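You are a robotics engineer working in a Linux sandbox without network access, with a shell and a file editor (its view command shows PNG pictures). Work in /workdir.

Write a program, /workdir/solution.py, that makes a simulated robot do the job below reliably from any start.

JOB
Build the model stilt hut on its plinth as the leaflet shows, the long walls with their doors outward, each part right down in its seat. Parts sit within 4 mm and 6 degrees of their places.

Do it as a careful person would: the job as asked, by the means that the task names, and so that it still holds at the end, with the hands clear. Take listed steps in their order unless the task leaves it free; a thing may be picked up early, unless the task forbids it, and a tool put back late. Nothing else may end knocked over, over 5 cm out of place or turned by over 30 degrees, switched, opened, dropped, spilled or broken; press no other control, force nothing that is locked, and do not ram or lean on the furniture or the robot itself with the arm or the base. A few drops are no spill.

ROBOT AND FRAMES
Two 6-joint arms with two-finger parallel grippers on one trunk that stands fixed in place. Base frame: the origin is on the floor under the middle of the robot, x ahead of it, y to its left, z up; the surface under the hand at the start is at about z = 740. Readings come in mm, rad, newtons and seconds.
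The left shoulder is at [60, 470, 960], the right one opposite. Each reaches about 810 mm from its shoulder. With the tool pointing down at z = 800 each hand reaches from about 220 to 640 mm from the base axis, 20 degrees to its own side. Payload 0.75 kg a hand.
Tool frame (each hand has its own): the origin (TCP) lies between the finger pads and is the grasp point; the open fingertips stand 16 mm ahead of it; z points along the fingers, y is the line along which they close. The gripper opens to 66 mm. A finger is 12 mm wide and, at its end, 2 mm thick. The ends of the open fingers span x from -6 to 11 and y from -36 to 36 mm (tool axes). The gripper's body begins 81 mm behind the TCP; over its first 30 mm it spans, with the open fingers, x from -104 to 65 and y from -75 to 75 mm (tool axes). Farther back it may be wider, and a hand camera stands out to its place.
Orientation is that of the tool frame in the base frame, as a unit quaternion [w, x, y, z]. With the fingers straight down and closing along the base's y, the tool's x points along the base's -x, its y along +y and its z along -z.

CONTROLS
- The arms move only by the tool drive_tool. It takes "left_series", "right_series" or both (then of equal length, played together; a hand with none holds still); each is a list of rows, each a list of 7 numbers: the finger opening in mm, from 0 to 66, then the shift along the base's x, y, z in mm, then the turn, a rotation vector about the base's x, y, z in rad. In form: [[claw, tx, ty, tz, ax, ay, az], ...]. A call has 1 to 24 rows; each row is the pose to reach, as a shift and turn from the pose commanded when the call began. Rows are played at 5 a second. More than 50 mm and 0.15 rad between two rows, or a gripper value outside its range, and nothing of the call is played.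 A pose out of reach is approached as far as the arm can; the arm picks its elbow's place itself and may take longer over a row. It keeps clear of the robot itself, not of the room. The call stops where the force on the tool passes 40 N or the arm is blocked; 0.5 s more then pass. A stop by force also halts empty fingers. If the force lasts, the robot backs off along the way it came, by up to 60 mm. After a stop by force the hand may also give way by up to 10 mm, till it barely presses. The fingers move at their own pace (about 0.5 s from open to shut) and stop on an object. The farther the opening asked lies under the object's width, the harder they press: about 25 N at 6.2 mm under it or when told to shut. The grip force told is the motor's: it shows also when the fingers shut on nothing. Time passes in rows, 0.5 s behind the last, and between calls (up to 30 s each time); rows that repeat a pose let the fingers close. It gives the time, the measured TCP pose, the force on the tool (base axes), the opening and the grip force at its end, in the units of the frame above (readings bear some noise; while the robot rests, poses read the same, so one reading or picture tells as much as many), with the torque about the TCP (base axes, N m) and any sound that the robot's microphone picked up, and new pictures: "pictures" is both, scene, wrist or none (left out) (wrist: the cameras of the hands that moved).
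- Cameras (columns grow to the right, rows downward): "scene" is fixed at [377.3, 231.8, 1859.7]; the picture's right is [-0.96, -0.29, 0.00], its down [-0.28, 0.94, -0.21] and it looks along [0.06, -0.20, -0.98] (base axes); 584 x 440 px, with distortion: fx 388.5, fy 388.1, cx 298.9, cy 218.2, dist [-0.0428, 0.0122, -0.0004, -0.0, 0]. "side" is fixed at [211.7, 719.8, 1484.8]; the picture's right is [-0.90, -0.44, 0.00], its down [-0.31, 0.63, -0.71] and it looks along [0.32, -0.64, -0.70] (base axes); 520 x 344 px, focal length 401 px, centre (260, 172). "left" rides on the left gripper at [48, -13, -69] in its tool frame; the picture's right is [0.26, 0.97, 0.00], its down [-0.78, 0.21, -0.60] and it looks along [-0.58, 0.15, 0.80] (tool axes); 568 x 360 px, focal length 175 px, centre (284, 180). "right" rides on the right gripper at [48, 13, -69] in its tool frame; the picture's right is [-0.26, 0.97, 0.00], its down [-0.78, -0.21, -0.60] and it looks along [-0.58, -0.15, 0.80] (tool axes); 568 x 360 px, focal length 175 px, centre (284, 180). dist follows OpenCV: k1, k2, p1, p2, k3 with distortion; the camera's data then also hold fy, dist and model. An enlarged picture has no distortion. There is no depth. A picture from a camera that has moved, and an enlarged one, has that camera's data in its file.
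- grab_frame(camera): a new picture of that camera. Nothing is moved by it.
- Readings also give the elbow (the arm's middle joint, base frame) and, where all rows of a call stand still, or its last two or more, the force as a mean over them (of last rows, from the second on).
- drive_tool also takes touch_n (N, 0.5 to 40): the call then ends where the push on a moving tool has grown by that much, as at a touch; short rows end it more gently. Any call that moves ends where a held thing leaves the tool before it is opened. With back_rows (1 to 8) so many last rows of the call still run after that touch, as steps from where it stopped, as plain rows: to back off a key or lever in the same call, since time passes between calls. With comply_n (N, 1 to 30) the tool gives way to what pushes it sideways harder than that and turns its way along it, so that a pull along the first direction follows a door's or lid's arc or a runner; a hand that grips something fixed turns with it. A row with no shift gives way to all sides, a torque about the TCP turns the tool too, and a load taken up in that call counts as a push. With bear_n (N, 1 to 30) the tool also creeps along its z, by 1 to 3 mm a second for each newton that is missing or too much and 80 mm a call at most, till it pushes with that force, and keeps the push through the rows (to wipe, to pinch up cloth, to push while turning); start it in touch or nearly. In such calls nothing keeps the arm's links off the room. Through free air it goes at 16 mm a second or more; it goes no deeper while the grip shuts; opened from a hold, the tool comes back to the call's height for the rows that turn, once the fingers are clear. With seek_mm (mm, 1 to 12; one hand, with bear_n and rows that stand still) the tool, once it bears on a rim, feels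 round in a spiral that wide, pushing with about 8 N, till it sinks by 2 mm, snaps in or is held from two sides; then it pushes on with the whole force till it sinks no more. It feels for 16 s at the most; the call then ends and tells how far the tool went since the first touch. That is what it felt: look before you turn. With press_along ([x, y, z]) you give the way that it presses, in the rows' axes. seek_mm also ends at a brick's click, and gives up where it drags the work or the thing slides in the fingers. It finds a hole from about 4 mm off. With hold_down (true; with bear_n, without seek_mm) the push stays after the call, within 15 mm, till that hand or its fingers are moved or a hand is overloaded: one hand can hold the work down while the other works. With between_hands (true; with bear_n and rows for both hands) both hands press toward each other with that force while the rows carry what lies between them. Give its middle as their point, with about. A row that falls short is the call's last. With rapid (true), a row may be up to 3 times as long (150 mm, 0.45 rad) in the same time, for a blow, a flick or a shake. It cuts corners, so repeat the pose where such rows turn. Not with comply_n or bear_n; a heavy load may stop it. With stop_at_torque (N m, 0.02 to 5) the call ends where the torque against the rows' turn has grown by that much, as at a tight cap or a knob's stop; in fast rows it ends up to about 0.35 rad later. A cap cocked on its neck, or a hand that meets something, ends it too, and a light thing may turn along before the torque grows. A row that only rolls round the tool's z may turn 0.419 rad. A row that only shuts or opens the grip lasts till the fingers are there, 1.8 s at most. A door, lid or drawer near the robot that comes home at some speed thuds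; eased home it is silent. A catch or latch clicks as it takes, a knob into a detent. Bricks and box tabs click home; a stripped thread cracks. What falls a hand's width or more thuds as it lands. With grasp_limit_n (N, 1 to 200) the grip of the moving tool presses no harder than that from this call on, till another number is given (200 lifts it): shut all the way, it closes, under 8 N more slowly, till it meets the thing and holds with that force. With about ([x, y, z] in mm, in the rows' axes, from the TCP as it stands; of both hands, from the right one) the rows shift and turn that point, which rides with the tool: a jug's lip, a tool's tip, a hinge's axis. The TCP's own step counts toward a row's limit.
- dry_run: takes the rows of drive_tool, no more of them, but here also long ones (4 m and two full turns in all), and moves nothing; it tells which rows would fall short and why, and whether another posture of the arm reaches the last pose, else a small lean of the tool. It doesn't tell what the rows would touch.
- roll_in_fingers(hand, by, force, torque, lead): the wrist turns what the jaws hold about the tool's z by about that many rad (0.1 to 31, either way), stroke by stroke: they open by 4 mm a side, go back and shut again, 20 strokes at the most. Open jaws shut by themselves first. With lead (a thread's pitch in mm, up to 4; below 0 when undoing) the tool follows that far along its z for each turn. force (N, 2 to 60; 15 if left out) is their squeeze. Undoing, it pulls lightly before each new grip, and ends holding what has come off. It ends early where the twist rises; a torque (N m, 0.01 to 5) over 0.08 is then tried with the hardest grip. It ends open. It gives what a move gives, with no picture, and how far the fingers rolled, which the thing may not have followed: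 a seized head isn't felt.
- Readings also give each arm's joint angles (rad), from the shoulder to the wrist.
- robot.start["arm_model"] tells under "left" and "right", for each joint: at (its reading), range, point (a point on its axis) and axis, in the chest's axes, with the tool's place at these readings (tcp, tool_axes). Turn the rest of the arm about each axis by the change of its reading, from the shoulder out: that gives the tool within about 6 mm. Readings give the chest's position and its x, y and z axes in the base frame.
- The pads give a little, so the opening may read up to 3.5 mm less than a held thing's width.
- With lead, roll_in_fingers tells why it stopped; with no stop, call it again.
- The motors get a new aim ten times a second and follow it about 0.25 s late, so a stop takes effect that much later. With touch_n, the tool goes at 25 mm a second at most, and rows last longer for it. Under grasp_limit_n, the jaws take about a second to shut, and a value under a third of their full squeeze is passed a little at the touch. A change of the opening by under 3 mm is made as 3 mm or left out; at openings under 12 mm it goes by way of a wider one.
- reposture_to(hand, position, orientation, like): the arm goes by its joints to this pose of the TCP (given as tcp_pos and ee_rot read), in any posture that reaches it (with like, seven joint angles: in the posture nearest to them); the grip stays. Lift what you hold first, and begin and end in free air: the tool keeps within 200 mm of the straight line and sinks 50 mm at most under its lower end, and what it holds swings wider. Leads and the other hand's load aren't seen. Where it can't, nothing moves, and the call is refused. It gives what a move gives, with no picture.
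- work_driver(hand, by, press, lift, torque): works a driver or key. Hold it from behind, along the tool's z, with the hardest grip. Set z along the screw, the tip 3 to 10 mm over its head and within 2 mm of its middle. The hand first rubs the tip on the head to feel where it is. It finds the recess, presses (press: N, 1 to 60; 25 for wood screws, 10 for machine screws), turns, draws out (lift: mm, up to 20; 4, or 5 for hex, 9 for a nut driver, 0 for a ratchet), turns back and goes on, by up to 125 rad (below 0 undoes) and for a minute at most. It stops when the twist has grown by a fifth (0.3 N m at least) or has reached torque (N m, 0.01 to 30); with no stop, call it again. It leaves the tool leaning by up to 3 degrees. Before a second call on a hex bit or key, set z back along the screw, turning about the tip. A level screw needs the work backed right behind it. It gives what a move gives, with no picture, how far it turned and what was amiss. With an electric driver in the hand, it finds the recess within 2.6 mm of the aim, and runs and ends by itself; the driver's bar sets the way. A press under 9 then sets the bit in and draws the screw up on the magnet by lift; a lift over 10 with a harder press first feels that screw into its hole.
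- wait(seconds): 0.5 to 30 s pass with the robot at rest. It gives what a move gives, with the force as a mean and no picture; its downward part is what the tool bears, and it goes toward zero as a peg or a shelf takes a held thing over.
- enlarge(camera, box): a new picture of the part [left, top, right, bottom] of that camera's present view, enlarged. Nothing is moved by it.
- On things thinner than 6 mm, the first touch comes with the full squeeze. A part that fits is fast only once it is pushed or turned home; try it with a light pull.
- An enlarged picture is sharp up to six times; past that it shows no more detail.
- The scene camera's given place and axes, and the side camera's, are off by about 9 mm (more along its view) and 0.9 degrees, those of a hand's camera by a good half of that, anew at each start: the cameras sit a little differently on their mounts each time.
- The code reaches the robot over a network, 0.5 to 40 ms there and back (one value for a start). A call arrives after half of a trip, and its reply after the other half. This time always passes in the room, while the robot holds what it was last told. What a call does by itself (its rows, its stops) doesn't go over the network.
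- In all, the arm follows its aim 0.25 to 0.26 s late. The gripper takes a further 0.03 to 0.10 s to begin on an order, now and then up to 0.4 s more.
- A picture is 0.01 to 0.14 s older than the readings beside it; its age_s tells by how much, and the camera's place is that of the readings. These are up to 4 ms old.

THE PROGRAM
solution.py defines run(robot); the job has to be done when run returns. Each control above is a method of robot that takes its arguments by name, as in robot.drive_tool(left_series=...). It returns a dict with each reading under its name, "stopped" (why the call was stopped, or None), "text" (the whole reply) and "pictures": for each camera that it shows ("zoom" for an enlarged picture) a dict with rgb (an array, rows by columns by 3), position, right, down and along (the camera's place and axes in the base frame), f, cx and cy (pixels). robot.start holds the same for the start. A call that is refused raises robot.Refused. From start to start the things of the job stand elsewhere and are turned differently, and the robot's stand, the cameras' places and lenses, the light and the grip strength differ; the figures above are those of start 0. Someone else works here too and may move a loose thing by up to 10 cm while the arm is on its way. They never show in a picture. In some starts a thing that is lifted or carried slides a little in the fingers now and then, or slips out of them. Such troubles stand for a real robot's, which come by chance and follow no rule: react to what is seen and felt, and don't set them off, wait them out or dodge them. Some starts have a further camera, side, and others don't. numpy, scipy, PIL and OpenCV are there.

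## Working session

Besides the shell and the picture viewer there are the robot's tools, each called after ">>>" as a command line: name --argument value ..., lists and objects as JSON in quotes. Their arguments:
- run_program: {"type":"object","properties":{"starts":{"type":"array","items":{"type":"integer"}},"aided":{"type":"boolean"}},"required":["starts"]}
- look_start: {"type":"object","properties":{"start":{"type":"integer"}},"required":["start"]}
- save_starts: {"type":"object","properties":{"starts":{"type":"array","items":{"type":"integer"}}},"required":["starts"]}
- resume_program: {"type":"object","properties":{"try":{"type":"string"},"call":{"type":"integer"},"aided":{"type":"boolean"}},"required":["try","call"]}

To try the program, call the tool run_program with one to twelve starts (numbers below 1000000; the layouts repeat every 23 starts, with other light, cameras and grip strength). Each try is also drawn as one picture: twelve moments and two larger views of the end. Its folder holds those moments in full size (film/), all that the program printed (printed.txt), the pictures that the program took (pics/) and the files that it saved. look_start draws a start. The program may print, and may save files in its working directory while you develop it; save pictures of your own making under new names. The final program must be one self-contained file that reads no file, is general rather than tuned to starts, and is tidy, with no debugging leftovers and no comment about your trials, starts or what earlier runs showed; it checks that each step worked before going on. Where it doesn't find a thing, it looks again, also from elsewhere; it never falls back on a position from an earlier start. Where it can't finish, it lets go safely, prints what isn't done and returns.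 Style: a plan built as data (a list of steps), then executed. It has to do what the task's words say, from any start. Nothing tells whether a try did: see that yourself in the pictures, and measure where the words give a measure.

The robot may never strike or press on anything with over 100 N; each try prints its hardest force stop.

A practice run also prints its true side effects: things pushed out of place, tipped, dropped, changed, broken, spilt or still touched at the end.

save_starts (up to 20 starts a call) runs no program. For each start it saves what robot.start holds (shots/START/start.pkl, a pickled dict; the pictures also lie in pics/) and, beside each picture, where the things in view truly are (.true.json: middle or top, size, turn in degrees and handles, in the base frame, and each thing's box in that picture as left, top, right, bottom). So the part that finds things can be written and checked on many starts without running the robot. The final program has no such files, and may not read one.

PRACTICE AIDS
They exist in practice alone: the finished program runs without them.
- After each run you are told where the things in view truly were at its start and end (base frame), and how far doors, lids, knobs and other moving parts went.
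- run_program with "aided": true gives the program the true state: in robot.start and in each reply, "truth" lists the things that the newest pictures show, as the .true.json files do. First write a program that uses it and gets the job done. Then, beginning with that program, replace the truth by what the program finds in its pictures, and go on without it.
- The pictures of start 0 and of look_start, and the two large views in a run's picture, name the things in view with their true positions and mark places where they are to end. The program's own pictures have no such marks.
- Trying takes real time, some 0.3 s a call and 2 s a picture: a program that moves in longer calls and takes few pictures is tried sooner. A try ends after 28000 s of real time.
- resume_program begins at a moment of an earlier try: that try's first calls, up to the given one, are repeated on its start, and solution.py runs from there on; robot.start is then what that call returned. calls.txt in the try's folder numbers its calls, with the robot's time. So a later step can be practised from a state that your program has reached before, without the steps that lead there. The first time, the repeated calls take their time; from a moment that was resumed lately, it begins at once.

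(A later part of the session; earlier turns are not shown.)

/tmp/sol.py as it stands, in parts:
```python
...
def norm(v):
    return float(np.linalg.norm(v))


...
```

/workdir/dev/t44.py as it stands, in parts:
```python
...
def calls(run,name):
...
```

View /workdir/v/a.png

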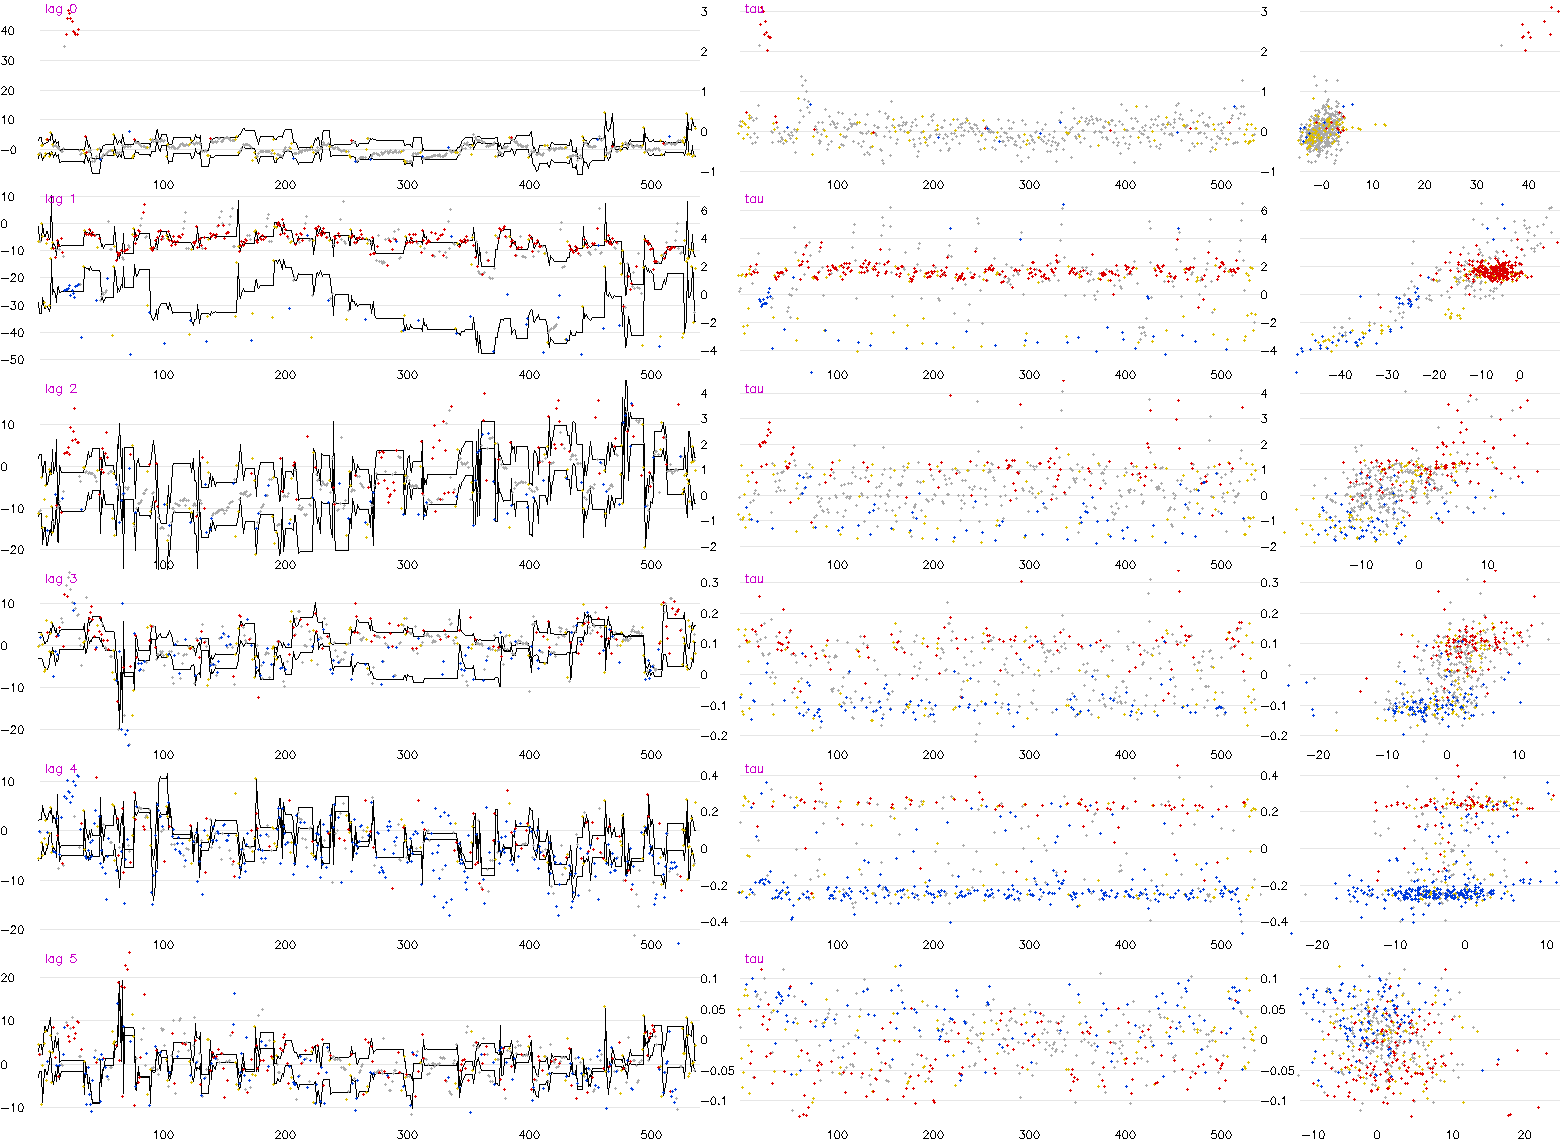

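```bash
cd /workdir && cat > dev/t45.py <<'E'
from t44 import *
from plot import *
sets=[(r,h) for r in ('044_start46','044_start47') for h in ('left','right')]
def G(r):
    "gravity moments about each axis of: elbow, wrist, tool point"
    ax,piv=r['axes'],r['piv']; tool=piv[3]+100*ax[5]*np.sign(ax[5]@r['T'][:3,2])
    m=lambda p:np.einsum('ij,ij->i',ax,np.cross(p-piv,[0,0,-1.]))/1000
    e,w,t=m(piv[2]),m(piv[3]),m(tool); e[2:]=0; w[3:]=0
    return e,w,t
if __name__=='__main__':
  np.set_printoptions(precision=2)
  for j in (1,2,3,4,0,5):
    for run,h in sets:
        R=calls(run,h); dq=np.array([r['q']-r['q0'] for r in R]); lag=1e3*np.array([r['qc'][-1]-r['q'] for r in R]); tau=np.array([r['tau'] for r in R]); g=np.array([G(r) for r in R])
        L=(0.5*g[:,0]+0.6*g[:,1]+1.0*g[:,2])[:,j]
        mono=np.array([ (np.diff(r['qc'][:,j])*np.sign(r['q'][j]-r['q0'][j])>-.001).all() for r in R])
        ok=(abs(dq[:,j])>.004)&mono; way=np.sign(dq[:,j])
        def fit(A,y,ok):
            w=np.ones(ok.sum())
            for k in range(8):
                c=np.linalg.lstsq(A[ok]*w[:,None],y[ok]*w,rcond=None)[0]; e=y[ok]-A[ok]@c; s=1.48*np.median(abs(e)); w=1/np.sqrt(1+(e/(2*s))**2)
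            return c,round(s,3)
        A=np.c_[np.ones(len(R)),L,way,way*abs(L)]
        print(j,run[-2:],h[0],ok.sum(),'L %.2f+-%.2f'%(L.mean(),L.std()),'lag',*fit(A,lag[:,j],ok),'| tau',*fit(A,tau[:,j],ok),'| lag~tau',*fit(np.c_[np.ones(len(R)),L,tau[:,j]],lag[:,j],np.ones(len(R),bool)))
E
python3 dev/t45.py
```

```text
1 46 l 218 L 0.88+-0.22 lag [  0.9  -23.36   2.56  12.53] 3.453 | tau [ 0.08 -0.85  0.28  2.14] 0.35 | lag~tau [  1.6  -21.46   5.87] 4.386
1 46 r 164 L 0.74+-0.27 lag [ 21.83 -41.65  26.48 -10.11] 8.63 | tau [-0.17 -0.43  0.38  2.05] 0.288 | lag~tau [  5.91 -20.37   7.78] 11.174
1 47 l 157 L 0.93+-0.19 lag [  0.2  -21.88  -1.01  17.56] 2.498 | tau [-0.44 -0.43  0.26  2.45] 0.339 | lag~tau [  3.29 -19.93   5.66] 4.233
1 47 r 303 L 0.92+-0.15 lag [  2.21 -26.37   3.    13.68] 2.489 | tau [ 0.04 -0.9   0.46  2.13] 0.349 | lag~tau [  2.78 -21.81   5.77] 3.855
2 46 l 216 L 0.45+-0.06 lag [-6.38  6.15  8.26 -5.47] 6.827 | tau [ 0.08 -0.4   1.36 -0.41] 0.393 | lag~tau [-9.54 11.48  4.08] 6.286
2 46 r 159 L 0.46+-0.05 lag [   8.     17.59   68.02 -126.94] 24.896 | tau [-0.12  0.12  1.88 -2.04] 0.335 | lag~tau [-52.93 138.59   6.92] 23.572
2 47 l 105 L 0.43+-0.07 lag [  0.3  -25.45   0.46  12.26] 4.97 | tau [ 0.15 -0.44  0.87  0.11] 0.468 | lag~tau [  1.32 -28.67   4.39] 5.061
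2 47 r 166 L 0.44+-0.06 lag [-12.44  19.74   9.01  -6.86] 5.937 | tau [-0.9   1.98  2.28 -2.49] 0.514 | lag~tau [-5.26  0.62  3.79] 5.503
3 46 l 181 L -0.00+-0.02 lag [ -0.38 -52.19   0.22  72.28] 3.611 | tau [-0.   -0.11  0.06  0.7 ] 0.035 | lag~tau [ -0.62 -92.02   5.45] 3.026
3 46 r 122 L -0.00+-0.01 lag [  3.88 116.24  -2.78 108.35] 12.8 | tau [-0.   -0.31  0.07  0.66] 0.055 | lag~tau [  3.84 102.72   3.61] 12.296
3 47 l 140 L -0.01+-0.03 lag [ -0.01 -32.7   -0.37  64.26] 4.011 | tau [ 0.   -0.13  0.07  0.35] 0.022 | lag~tau [  0.4  -31.18  19.01] 3.698
3 47 r 179 L 0.00+-0.02 lag [  0.31 -94.4    2.14  17.9 ] 3.544 | tau [-0.   -0.59  0.1   0.24] 0.027 | lag~tau [   0.56 -103.11   18.03] 3.225
4 46 l 289 L 0.01+-0.03 lag [ -2.01 -54.25   1.09  71.29] 5.614 | tau [-0.    0.    0.21 -0.02] 0.036 | lag~tau [ -2.07 -59.81  12.13] 5.545
4 46 r 177 L 0.01+-0.03 lag [ -20.63  132.24    7.47 -150.76] 18.653 | tau [0.01 0.09 0.28 0.4 ] 0.041 | lag~tau [-14.68  26.48   7.53] 15.504
4 47 l 182 L 0.01+-0.03 lag [  1.21 -45.37   1.85  64.7 ] 4.016 | tau [ 0.   -0.15  0.26  0.05] 0.023 | lag~tau [  0.91 -35.7   11.02] 4.806
4 47 r 333 L 0.01+-0.02 lag [ -1.61 -51.57   2.85 -46.54] 4.823 | tau [-0.    0.18  0.24  0.05] 0.028 | lag~tau [ -1.88 -35.32   8.18] 4.345
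0 46 l 116 L 0.00+-0.00 lag [1.91 0.   3.42 0.  ] 2.707 | tau [-0.01  0.    0.09  0.  ] 0.174 | lag~tau [0.87 0.   1.73] 1.931
0 46 r 146 L 0.00+-0.00 lag [-3.63  0.    5.75  0.  ] 5.792 | tau [0.04 0.   0.09 0.  ] 0.171 | lag~tau [-1.12  0.    4.95] 5.817
0 47 l 54 L 0.00+-0.00 lag [1.94 0.   1.73 0.  ] 2.521 | tau [0.03 0.   0.05 0.  ] 0.186 | lag~tau [1.53 0.   1.97] 2.17
0 47 r 85 L 0.00+-0.00 lag [0.28 0.   2.33 0.  ] 1.599 | tau [0.01 0.   0.11 0.  ] 0.203 | lag~tau [0.19 0.   2.55] 2.122
5 46 l 247 L -0.00+-0.00 lag [ 0.82  0.    2.55 -0.  ] 4.848 | tau [ 0.01  0.   -0.02  0.  ] 0.046 | lag~tau [ 0.96  0.   12.21] 5.354
5 46 r 165 L -0.00+-0.00 lag [ 7.23  0.    0.21 -0.  ] 9.184 | tau [ 0.  0. -0.  0.] 0.045 | lag~tau [  7.45  -0.   -10.28] 9.254
5 47 l 143 L 0.00+-0.00 lag [ 3.03 -0.    1.7   0.  ] 5.788 | tau [ 0.    0.   -0.03  0.  ] 0.032 | lag~tau [ 2.67 -0.   -3.55] 5.476
5 47 r 244 L -0.00+-0.00 lag [-0.16  0.    1.91  0.  ] 4.906 | tau [-0.    0.   -0.03 -0.  ] 0.047 | lag~tau [  0.2    0.   -10.95] 4.362
```

```bash
cd /workdir && cat > dev/t46.py <<'E'
from t45 import *
import itertools
SAG=-1e-3*np.array([0,23.5,20,70,50,0]); GRAB=1e-3*np.array([0,13.5,11,0,0,0]); GIVE=1e-3*np.array([0,5.8,5.8,18,10,0]); LEAN=np.array([0,-.8,-.3,0,0,0])
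def load(r): e,w,t=G(r); return .5*e+.6*w+t
def replay(R,torque=True,loadterm=True,qh=(.0001,.0015),qm=(.0003,.005),aimv=.045,tn=(0,.002,.002,.002,.001,0),jerk=(0.0018,0.0013,0.0018,0.0016,0.0014,0.0018),turnv=0,give=1,gate=0,cap=2.0):
    x=np.r_[np.zeros(6),.0025,.002,.0015,.002,.0025,.002] if loadterm else np.array([0,-.015,-.005,0,-.002,0,.003,.014,.007,.003,.004,.003]); P=np.diag([.006**2]*6+[.002**2]*6); err=[];base=[];cart=[]
    I=np.eye(12)
    for r,nx in zip(R,R[1:]):
        if r['stopped']: break
        L=r['L']*loadterm; qc=r['qc']; change=qc[-1]-qc[0]; J=r['J']; aim=r['aim']; turn=norm(change[:5])
        P[:6,:6]+=aim[:,:3]@aim[:,:3].T*min(aimv*r['path'],cap)+aim[:,3:]@aim[:,3:].T*turnv*min(r['turn'],.3)
        P+=np.diag([qm[0]**2+(qm[1]*turn)**2]*6+[qh[0]**2+(qh[1]*turn)**2]*6)
        lag=qc[-1]-r['q']; dq=r['q']-r['q0']; learned=not np.allclose(r['slack'],nx['slack'])
        ways,moved=r['ways'],r['moved']; went=abs(moved)>.002; ways=np.where(went,np.sign(moved),ways)
        pred=x[:6]+SAG*L+ways*(x[6:]+GRAB*abs(L))
        if learned and len(qc)<=3:
            ok=abs(dq)>.003; err.append(np.where(ok,lag-pred,np.nan)); base.append(np.where(ok,lag-r['slack'][:6]-ways*r['slack'][6:],np.nan))
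            cart.append([J[:3]@np.nan_to_num(err[-1]),J[:3]@np.nan_to_num(base[-1])])
        if torque:
            for j in np.flatnonzero(np.array(tn)>0):
                miss=lag[j]-SAG[j]*L[j]-give*GIVE[j]*(r['tau'][j]-LEAN[j]*L[j])-x[j]; g=P[j]/(P[j,j]+tn[j]**2); x=x+g*miss; P=P-np.outer(g,P[j])
        if learned:
            for j in sorted(np.flatnonzero(ways),key=lambda j:not went[j]):
                row=I[j]+ways[j]*I[6+j]; miss=lag[j]-row@x-SAG[j]*L[j]-ways[j]*GRAB[j]*abs(L[j])
                if went[j] or miss*ways[j]>0:
                    v=row@P@row+jerk[j]**2
                    if gate: v*=1+miss**2/v/gate
                    g=P@row/v; x=x+g*miss; P=P-went[j]*np.outer(g,row@P)
    return np.array(err),np.array(base),np.array(cart),x
def prep(R):
    for r in R:
        r['L']=load(r); r['aim']=np.linalg.inv(r['J']); d=np.diff(r['qc'],axis=0); r['path']=np.linalg.norm(d@r['J'][:3].T,axis=1).sum(); r['turn']=np.linalg.norm(d@r['J'][3:].T,axis=1).sum()
        ways=np.zeros(6); run=np.zeros(6); rev=np.zeros(6,bool)
        for s in d:
            m=abs(s)>.0003; flip=m&(ways*s<0); rev|=flip; run=np.where(flip,0,run)+s; ways=np.where(m,np.sign(s),ways)
        r['ways']=ways; r['moved']=np.where(rev,run*(abs(run)>.015+2*r['slack'][6:]),r['q']-r['q0'])
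    return R
D=[prep(calls(*s)) for s in sets]
def score(**k):
    o=[replay(R,**k) for R in D]; e=np.vstack([a[0] for a in o]); b=np.vstack([a[1] for a in o]); c=np.vstack([a[2] for a in o])
    return 1e3*np.sqrt(np.nanmean(np.minimum(e**2,.012**2),0)),np.sqrt(np.mean(c[:,0]**2,0)),1e3*np.sqrt(np.nanmean(np.minimum(b**2,.012**2),0)),np.sqrt(np.mean(c[:,1]**2,0)),[1e3*a[3][6:] for a in o]
if __name__=='__main__':
    np.set_printoptions(precision=2)
    s=score(torque=False,loadterm=False); print('live',s[2],s[3]); print('old ',s[0],s[1])
    for k in [dict(torque=False),dict(torque=False,qh=(.00002,.0002)),dict(qh=(.00002,.0002)),dict(qh=(.00002,.0002),qm=(.0003,.002)),dict(qh=(.00002,.0002),qm=(.0008,.002)),dict(qh=(.00002,.0002),aimv=.1),dict(qh=(.00002,.0002),turnv=1e-4),dict(qh=(.00002,.0002),turnv=5e-4)]:
        s=score(**k); print(k,s[0],s[1])
    print(*s[4],sep='\n')
E
python3 dev/t46.py
```

```text
live [3.37 3.02 7.24 5.03 5.28 5.67] [0.9  0.84 1.6 ]
old  [3.39 3.14 7.22 5.02 5.33 5.68] [0.9  0.84 1.68]
{'torque': False} [3.37 2.81 7.3  5.   5.3  5.68] [0.89 0.84 1.56]
{'torque': False, 'qh': (2e-05, 0.0002)} [3.18 2.78 7.36 4.9  5.27 5.61] [0.87 0.84 1.56]
{'qh': (2e-05, 0.0002)} [3.47 2.77 7.05 4.9  5.3  5.6 ] [0.84 0.82 1.53]
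{'qh': (2e-05, 0.0002), 'qm': (0.0003, 0.002)} [3.39 2.76 7.07 4.85 5.29 5.6 ] [0.83 0.81 1.54]
{'qh': (2e-05, 0.0002), 'qm': (0.0008, 0.002)} [3.21 2.77 7.   4.93 5.35 5.66] [0.82 0.81 1.52]
{'qh': (2e-05, 0.0002), 'aimv': 0.1} [3.71 2.78 7.1  4.91 5.37 5.63] [0.85 0.83 1.54]
{'qh': (2e-05, 0.0002), 'turnv': 0.0001} [3.05 2.79 6.95 5.13 5.43 5.59] [0.84 0.82 1.52]
{'qh': (2e-05, 0.0002), 'turnv': 0.0005} [2.71 2.81 6.91 5.29 5.54 5.66] [0.84 0.82 1.5 ]
[4.13 0.73 0.3  0.66 2.02 2.91]
[ 2.7   0.95 -0.25  1.78  2.61  1.12]
[ 2.04  2.34 -0.42  1.51  2.78  2.08]
[ 2.67  0.71 -0.59  1.58  1.7   1.08]
```

```bash
cd /workdir && cat > dev/t47.py <<'E'
from t46 import *
np.set_printoptions(precision=2)
rows=[]
for R in D:
    for a,r in zip(R,R[1:]):
        if r['stopped']: break
        w=lambda r:(r['qc'][-1]-r['q'])-SAG*r['L']-GIVE*r['tau']
        d=w(r)-w(a); rows.append([r['path'],r['turn'],len(r['qc'])-1,r['t']-a['t'],*d,*(r['J']@d),*(r['J'][:3]@(r['qc'][-1]-r['qc'][0]))])
X=np.array(rows); rs=lambda v:1.48*np.median(abs(v),axis=0)
for lo,hi in ((0,.01),(.01,2),(2,3.5),(3.5,5),(5,8),(8,14),(14,25),(25,60),(60,2000)):
    m=(X[:,0]>=lo)&(X[:,0]<hi); print(lo,hi,m.sum(),'joint',1e3*rs(X[m,4:10]),'cart',rs(X[m,10:13]),1e3*rs(X[m,13:16]))
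m=(X[:,0]>1)&(X[:,0]<25)
print(np.linalg.lstsq(X[m,16:19],X[m,10:13],rcond=None)[0])
for k in (1,2,3,4):
    mm=m[k:]&m[:-k]; print(k,[round(np.corrcoef(X[k:,10+i][mm],X[:-k,10+i][mm])[0,1],2) for i in range(3)])
E
python3 dev/t47.py
```

```text
0 0.01 87 joint [0.29 5.28 5.24 2.97 4.24 1.81] cart [1.01 1.15 2.49] [6.39 5.92 2.26]
0.01 2 173 joint [0.35 4.38 5.04 2.67 4.24 3.46] cart [1.06 0.88 2.52] [4.77 4.88 2.65]
2 3.5 299 joint [0.36 3.42 4.45 3.51 4.82 4.42] cart [0.99 0.88 2.02] [4.43 4.72 2.89]
3.5 5 197 joint [0.55 3.28 5.37 3.48 5.38 3.95] cart [0.91 0.7  1.76] [4.02 4.62 3.11]
5 8 115 joint [0.53 3.98 5.6  3.92 5.32 4.81] cart [1.05 1.25 1.86] [4.98 5.59 3.86]
8 14 85 joint [0.65 4.65 7.26 3.31 6.1  3.98] cart [1.02 1.07 2.2 ] [4.58 5.15 3.63]
14 25 30 joint [0.7  3.96 5.54 4.7  5.56 5.16] cart [1.21 1.02 2.01] [5.45 4.2  2.29]
25 60 113 joint [0.78 6.4  6.77 3.69 5.39 6.02] cart [1.34 1.02 3.05] [4.8  5.33 4.43]
60 2000 223 joint [5.   4.43 7.43 3.84 5.68 8.9 ] cart [2.16 1.51 2.03] [4.64 4.61 6.24]
[[ 0.14 -0.06  0.15]
 [-0.06  0.12 -0.06]
 [-0.03  0.   -0.05]]
1 [np.float64(-0.3), np.float64(-0.21), np.float64(-0.36)]
2 [np.float64(-0.08), np.float64(-0.08), np.float64(-0.07)]
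3 [np.float64(-0.03), np.float64(-0.13), np.float64(-0.05)]
4 [np.float64(-0.12), np.float64(-0.13), np.float64(-0.05)]
```

```bash
cd /workdir && cat > dev/t48.py <<'E'
from t46 import *
I=lambda v:' '.join('%3d'%round(x) for x in v)
R=D[3]
for a,r in zip(R,R[1:]):
    if int(sys.argv[1])<=r['n']<=int(sys.argv[2]): print(r['n'],len(r['qc'])-1,'dc',I(1e3*(r['qc'][-1]-r['qc'][0])),'|dq',I(1e3*(r['q']-r['q0'])),'|lag',I(1e3*(r['qc'][-1]-r['q'])),'|tau',I(r['tau'][1:5]*[10,10,100,100]),'| dC',I(10*r['J'][:3]@(r['qc'][-1]-r['qc'][0])),'dX',I(10*r['J'][:3]@(r['q']-r['q0'])),r['w'])
E
python3 dev/t48.py 660 765
```

```text
660 2 dc   0   0   0   0   0   0 |dq   0   0   0   2   0  -5 |lag   0  -6  -9   1   1   1 |tau   4  10  14 -14 | dC   0   0   0 dX  -2   2   0 30.8
661 11 dc   0 -72 -96 -16 145  32 |dq  -1 -35 -98 -11 150  29 |lag   1 -42  -7  -4  -5   3 |tau -38 -18 -12  27 | dC   6  -7 654 dX -14 -20 465 30.8
664 2 dc  -1  15 -32   0  36   4 |dq   0   0 -32  -3  33   4 |lag   0 -27  -7   0  -2   4 |tau -14 -17   1  27 | dC   3   3  12 dX  11   9  95 30.8
665 17 dc -284 -383 977 -200 -432 -355 |dq -283 -403 966 -204 -429 -342 |lag  -1  -6   3   4  -5  -9 |tau  12  11 -11 -24 | dC -1807 -2269 -818 dX -1749 -2243 -725 34.8
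668 1 dc   0  25  -1  23 -20 -14 |dq   0  21   3  19 -19 -14 |lag   0  -2   0   8  -6  -9 |tau  14   9  12 -21 | dC  -6  36 -84 dX -11  25 -76 34.8
669 1 dc   0  12   0   0 -12  -8 |dq   0  12   1   4 -17 -12 |lag  -1  -2  -2   3  -1  -5 |tau  10  10   8 -27 | dC   8   4 -41 dX   9  12 -44 34.8
670 1 dc   1  10  -1  -8  -6  14 |dq  -1  13   0   0  -4   5 |lag   1  -4  -3  -4  -3   4 |tau  11   0   0 -15 | dC   7  -7 -33 dX -10  -8 -45 34.8
673 1 dc   0  70   0  -4 -52   3 |dq   1  66   0 -10 -54   9 |lag   0  -1  -3   1  -1  -2 |tau  13   9 -10 -26 | dC  -8  -8 -241 dX   5  -8 -229 34.8
674 1 dc   0  32  -2   0 -27 -11 |dq   0  34   0  -1 -18  -4 |lag   0  -3  -6   2  -9  -9 |tau  11 -10  -7 -24 | dC   6   4 -107 dX -22 -12 -118 34.8
675 1 dc   0  14   0   0 -22   0 |dq   0  15  -1   0 -26  -8 |lag   0  -4  -5   2  -5  -1 |tau  13  -5  -5 -23 | dC  16   8 -50 dX  26  13 -51 34.8
676 1 dc   1  10   0   0  -7  13 |dq   0   9  -1   2  -6   6 |lag   1  -3  -4  -1  -7   6 |tau  13  -2  -8 -26 | dC  -6   0 -36 dX  -1   2 -29 34.8
677 1 dc   1   8   0   1  -6  -2 |dq   0   7   0  -4 -14   9 |lag   2  -2  -4   4   1  -5 |tau  15   6  -8 -26 | dC  -5   1 -29 dX  13   0 -27 34.8
678 1 dc   0   8   0   2  -5  -7 |dq   0  10   0   0  -2  -3 |lag   2  -4  -4   6  -2  -9 |tau  10   0  -2   2 | dC  -6   1 -27 dX -15  -6 -33 34.8
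679 1 dc   0   5   0  -1  -9   1 |dq   0   7   0   0  -4  -6 |lag   1  -5  -5   5  -8  -2 |tau  11  -3   5 -26 | dC   8   3 -18 dX  -7  -1 -23 34.8
680 2 dc   0   0   0   0   0   0 |dq   0   0   0   3  -7  -6 |lag   2  -5  -4   2   0   4 |tau   7   6  11 -25 | dC   0   0   0 dX  14   9   0 13.0
681 4 dc   0 -69  -8   1  55  -1 |dq   0 -45  -4   1  56   0 |lag   2 -28  -9   2  -1   3 |tau -26 -14   3  26 | dC  42  21 255 dX -14  -6 167 13.0
682 22 dc 430 268 -839   6 587 569 |dq 431 245 -845   7 587 571 |lag   1  -6  -3   1   0   1 |tau  18  10  -2 -23 | dC -1021 2180 1047 dX -1005 2210 1175 13.0
685 1 dc   0 -22  -1 -15  -1   3 |dq   0   0   2  -9  -4   2 |lag   1 -27  -6  -6   3   2 |tau -19  10 -11 -24 | dC  38  -2 112 dX  16  -8  -4 13.0
686 1 dc   0   2   8  -3 -14  -1 |dq   0   0   0  -2   0   0 |lag   1 -26   2  -7 -11   1 |tau  -8   3 -10 -23 | dC   7  -2 -32 dX   3  -2   0 13.0
687 1 dc   0  18   0  -1  -1   2 |dq   0   0   7  -4 -12   2 |lag   0  -8  -5  -3   1   2 |tau  16  13  -1 -25 | dC  -6 -11 -89 dX   7  -1 -18 13.0
690 1 dc   0  11   0   6  -4  -1 |dq   0   8   4   2  -9   0 |lag   0  -4  -9   1   5   1 |tau  12   0   7  22 | dC  -9   6 -54 dX  -4   1 -50 13.0
691 1 dc   0   6  -1  -1  -5   0 |dq   0   7  -1   1   1   0 |lag   1  -5  -9  -1  -1   1 |tau  12   2  12 -21 | dC   4   3 -29 dX  -4  -4 -31 13.0
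692 1 dc   0   4  -1   0  -1   0 |dq   0   5   1   2  -1   0 |lag   1  -7 -11  -3   0   1 |tau  12  -5   3 -11 | dC   1   1 -17 dX  -5  -2 -29 13.0
693 1 dc   0   8   0  -4  -5   0 |dq   1   5   0  -3  -8   0 |lag   0  -3 -10  -4   3   1 |tau  14   3 -12 -23 | dC   8  -2 -41 dX   9   8 -25 13.0
694 1 dc   0   4   0   0  -2   0 |dq   0   5  -6   0   2   0 |lag   0  -5  -4  -4  -1   1 |tau  30  -2 -22  39 | dC   0   0 -20 dX   5   9  -7 13.0
695 1 dc   0   7  -6   0   6   0 |dq   0   0  -1   0   1   0 |lag   0   2  -9  -4   4   1 |tau  33  12 -20  -1 | dC   0   0 -17 dX   0   1   0 13.0
696 1 dc   0  -8  17   0 -20   0 |dq   0   0   1   0  -6   2 |lag  -1  -6   7  -3 -10  -1 |tau  54  37 -10 -23 | dC  -3  -3 -10 dX   6   7  -1 13.0
697 1 dc   0  14 -17   0  15   0 |dq   0   0   0   0  -1   0 |lag  -1   8 -10  -3   6  -1 |tau  51  17  -2  22 | dC   5   6 -22 dX   1   1   0 13.0
700 1 dc   0 -14   0   0   0   0 |dq   0   0  -1  -2   8   0 |lag   0  -6  -9  -2  -2  -1 |tau  13 -10 -16  31 | dC   8  10  72 dX  -5 -12   1 13.0
701 2 dc   0   0   0   0   0   0 |dq   0   1  -1   0   1   0 |lag  -1  -7  -8  -2  -3  -1 |tau   3   3   4 -12 | dC   0   0   0 dX  -1   1   0 30.8
702 10 dc   0 -69 -93   1 142  -7 |dq   1 -41 -85  -1 135   0 |lag  -1 -36 -17   0   3  -8 |tau -37 -18  -9  24 | dC  -5  -3 627 dX -17 -22 460 30.8
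705 2 dc   0   2 -24   0  32   2 |dq   0  -2 -28   0  35   0 |lag  -1 -32 -13   0   0  -6 |tau -21 -15  11  27 | dC  -3  -3  64 dX   2   2  94 30.8
706 24 dc -486 -88 261 232 -114 1889 |dq -484 -115 250 229 -113 1883 |lag  -2  -5  -1   4   0   0 |tau  11  10  13 -20 | dC 482 -1782 -231 dX 522 -1764 -74 34.8
707 7 dc   0 117  95  18 -207 -50 |dq   0 114  99  17 -209 -48 |lag  -3  -2  -5   4   2  -3 |tau  16  12   8 -28 | dC -59 -37 -809 dX -64 -38 -806 34.8
710 1 dc  39  13  -1 -98 -21 118 |dq  33  16   0 -85 -11 113 |lag   3  -5  -6  -8  -8   2 |tau  18   0 -10 -25 | dC   1   6 -83 dX -20  -7 -96 34.8
711 1 dc  -1   9   0  -1 -13  -9 |dq   0   8   0  -7 -18  -2 |lag   2  -4  -5  -2  -2  -5 |tau  16   2 -10 -25 | dC  14   0 -42 dX  29  -1 -40 34.8
712 1 dc   0   7   0  10   0   1 |dq   0  10   0   5  -5   0 |lag   2  -7  -6   3   2  -3 |tau  10  -4  15  23 | dC -16  12 -31 dX  -8   4 -45 34.8
715 1 dc -20  -1  36  41 -54 -49 |dq -13   0  33  34 -49 -42 |lag  -4  -7  -2  10  -3 -11 |tau  10  13  13 -23 | dC   3 -32 -81 dX  -5 -15 -74 34.8
716 1 dc   0   9   0   2  -9  -5 |dq   0   9   0   5  -7  -8 |lag  -4  -7  -2   7  -4  -8 |tau  18   9  11 -26 | dC   2   2 -43 dX  -2   7 -39 34.8
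717 1 dc   0   4   0  -1  -6   1 |dq   0   3   0   2  -7  -4 |lag  -4  -5  -2   3  -3  -4 |tau  20  10  13 -26 | dC   5   0 -20 dX   8   5 -14 34.8
718 1 dc   1   6   0   0  -4   0 |dq   0   5   0   0  -5  -2 |lag  -3  -5  -2   3  -2  -2 |tau  18   9  11 -25 | dC  -2   1 -28 dX   2   0 -26 34.8
719 1 dc   0   6   0   0  -5   0 |dq   0   4   2   1  -8   0 |lag  -3  -3  -4   1   1  -1 |tau  21  12  11 -22 | dC   0  -1 -30 dX   4   1 -23 34.8
720 1 dc   0   2   0   0  -3   0 |dq   0   4   0   0  -3  -1 |lag  -3  -4  -4   1   1  -1 |tau  17  12   8 -24 | dC   1   0 -11 dX  -2  -1 -18 34.8
721 1 dc   0   3   0   0  -3   0 |dq   0   4   0   0   0   0 |lag  -3  -5  -5   2  -1   0 |tau  18   7  12 -27 | dC   1   0 -14 dX  -7  -4 -20 34.8
722 2 dc   0   0   0   0   0   0 |dq   0   0   0   0  -2   7 |lag  -3  -6  -5   2   0  -7 |tau  26   6  -2   9 | dC   0   0   0 dX   2   0  -2 12.7
723 4 dc   0 -63 -13 -11  43  18 |dq   0 -33  -5  -5  37   5 |lag  -3 -35 -13  -5   6   6 |tau -37 -18  -9  21 | dC  56  13 324 dX  -6  -5 166 12.7
724 24 dc 166 -110 -354 -124 437 -988 |dq 163 -140 -350 -130 444 -976 |lag   0  -5 -17   1   0  -7 |tau  14 -12  -7  -9 | dC -393 424 1588 dX -399 390 1724 12.7
725 24 dc 370 160 -263 -227  -3 -2426 |dq 366 162 -266 -220  -4 -2427 |lag   4  -7 -14  -6   1  -5 |tau  15 -10 -13  23 | dC -906 1454  43 dX -897 1456  41 12.7
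726 4 dc   0   3  83  -2 -75  21 |dq   0   2  75   0 -74  10 |lag   4  -6  -5  -7  -1   5 |tau  15  11  -3 -23 | dC -17 -25 -267 dX  -9 -11 -233 12.7
729 2 dc -27   8 -22  72  16 -37 |dq -19  14 -19  59  15 -30 |lag  -3 -11  -8   7   0  -2 |tau  14 -12  11  23 | dC   8   3   5 dX  -6   8 -32 12.7
730 1 dc   1   7   0  -2   3  11 |dq   0   2   1   4  -3   5 |lag  -2  -7  -9   1   6   4 |tau  14   0   1  17 | dC  -6  -6 -37 dX  -4   6 -14 12.7
731 1 dc   0   6   0 -12   3   0 |dq  -1   4   0  -2   2   3 |lag  -2  -5  -9  -9   7   1 |tau   9  -4 -11  25 | dC  16 -19 -31 dX   3  -7 -23 12.7
734 1 dc   0   5  -4   2   0 -13 |dq   0  11  -7  -2  10 -10 |lag  -1 -11  -6  -5  -3  -2 |tau  16 -10  -9  23 | dC   1   9 -15 dX   1  -9 -40 12.7
735 1 dc   0   3   0  11  -3   0 |dq   0   3  -2   4   1   0 |lag  -1 -11  -5   2  -7  -2 |tau  10  -9  11 -13 | dC -16  17 -19 dX  -5   5 -11 12.7
736 1 dc   0  -2   3   0  -3   0 |dq   0   1   0   0  -4   0 |lag  -1 -14  -2   2  -5  -2 |tau  12   4   3 -25 | dC   0   0   3 dX   4   8  -4 12.7
737 1 dc   0   8   0   0   0   0 |dq   0   2   2   0  -5   0 |lag  -2  -8  -3   2   0  -2 |tau  13   0   2  10 | dC  -1  -2 -42 dX   3   5 -16 12.7
738 1 dc   0   5   2   0  -4   0 |dq   0   1   3   0  -4   0 |lag  -2  -4  -4   2  -1  -1 |tau  21  13   5 -27 | dC   2   3 -31 dX   1   2 -13 12.7
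739 1 dc   0  -9  28   0 -23   7 |dq   0   1  20   0 -15   8 |lag  -2 -14   3   2  -8  -2 |tau   8  10   1 -27 | dC  -9 -11 -36 dX -11 -12 -66 12.7
740 1 dc   0   0  11 -14 -13   0 |dq  -1   0  12  -2 -14   0 |lag  -1 -14   2  -9  -7  -1 |tau   9  11 -11 -22 | dC  21 -15 -29 dX   6  -5 -36 12.7
741 1 dc   0   0  12   2 -14   0 |dq   1   0  10  -4 -13   1 |lag  -2 -14   4  -4  -8  -2 |tau  11  12 -10 -27 | dC  -4   2 -35 dX   3  -1 -33 12.7
742 1 dc   0   0  11   0 -12   8 |dq   0   0  11   0 -12   0 |lag  -1 -14   3  -4  -8   6 |tau  11  12 -13 -25 | dC  -1   0 -31 dX   0  -3 -29 12.7
743 1 dc   0   0  11   9 -12  -3 |dq   0   0  17   4 -17   5 |lag  -1 -14  -3   2  -4  -2 |tau   7  -2  11  20 | dC -16  10 -34 dX -10  -4 -54 12.7
744 1 dc   0   9   2   0 -11  -4 |dq   0   0   0   1  -5  -1 |lag  -1  -6  -1   0  -9  -5 |tau  19  11   9 -26 | dC   7  11 -52 dX   5  10   1 12.7
745 1 dc   0  -7  26   0 -22   0 |dq   0   3  30   0 -32  -2 |lag  -1 -15  -5   0   1  -3 |tau   5  14   0 -20 | dC -12 -13 -37 dX -10  -9 -102 12.7
746 1 dc   0  10   4 -11 -15  10 |dq   1   0   7 -11 -14  10 |lag  -1  -5  -9   0   0  -3 |tau  14   5 -17 -22 | dC  25  -1 -62 dX  19  -1 -18 12.7
747 1 dc   0   2   7   9  -9  -3 |dq   0   3   6   4 -11   0 |lag  -1  -6  -7   5   2  -6 |tau  17  14  11 -28 | dC -15  10 -32 dX   0   8 -31 12.7
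748 1 dc   0   3   6   1  -6   0 |dq   0   3   5   3  -5   0 |lag  -1  -6  -7   3   1  -6 |tau  18   2  12  18 | dC  -4  -2 -30 dX  -6  -1 -30 12.7
749 1 dc   0   3   5  -1 -10   1 |dq   0   6   0   2   3  -1 |lag  -1  -9  -2   0 -12  -4 |tau  17  -1   7 -12 | dC   3   3 -29 dX -12  -5 -34 12.7
750 1 dc   0   5   0 -11  -3   2 |dq   0   1   2  -4 -10   0 |lag  -1  -5  -4  -7  -5  -2 |tau  16   9 -12 -24 | dC  18 -11 -28 dX  14   6 -12 12.7
751 1 dc   0   4   2   0  -5   0 |dq   0   2   4   0  -8   0 |lag  -1  -3  -6  -7  -2  -1 |tau  14   9  -7 -27 | dC   0   1 -30 dX   3   1 -21 12.7
752 1 dc   0   0   4   0  -2   0 |dq   0   3   0   0  -2   0 |lag   0  -6  -1  -7  -3  -1 |tau  17   9 -11 -28 | dC  -4  -5 -14 dX   2   0 -17 12.7
753 1 dc   0  -7  21   0 -21   0 |dq   1  -6  16  -7 -22  -2 |lag  -1  -6   4   0  -1   1 |tau  39  36   5 -24 | dC  -8  -8 -24 dX   9   1 -10 12.7
754 1 dc   0   4   0   9   1   7 |dq   0   0   1   4  -2   5 |lag  -1  -2   2   5   1   3 |tau  44  26  30  11 | dC -16   7 -25 dX  -5   5  -3 12.7
757 1 dc   0 -11   0  -3  -6   0 |dq   0   0   0   2   1   5 |lag  -1 -13   2   1  -6  -2 |tau  21   3   1  23 | dC  16  13  62 dX  -3  -2   0 12.7
758 2 dc   0   0   0   0   0   0 |dq   0   0   0   0   0   0 |lag  -1 -13   2   1  -6  -2 |tau   0   2   3   0 | dC   0   0   0 dX   0   0   1 29.7
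759 6 dc   0 -45 -52   5  71  -8 |dq   0 -17 -40   0  63  -4 |lag  -1 -40 -10   5   2  -6 |tau -37 -17  11  24 | dC   4  16 394 dX  -6 -14 208 29.7
762 3 dc   0  -8 -35   0  49  -2 |dq   0  -9 -33   0  51  -4 |lag   0 -39 -12   5   1  -5 |tau -33 -16  11  24 | dC  -5 -10 147 dX  -8 -16 144 29.7
763 24 dc -467 -97 150  84  16 2333 |dq -463 -103 143  82  15 2326 |lag  -4 -34  -4   6   1   2 |tau -28   5  15 -17 | dC 630 -2176  41 dX 643 -2152  92 34.8
764 19 dc -181 111 192  32 -247 912 |dq -180  82 191  36 -244 916 |lag  -4  -4  -2   3  -2  -3 |tau  18  13 -14 -25 | dC -39 -891 -1076 dX  -5 -871 -925 34.8
```

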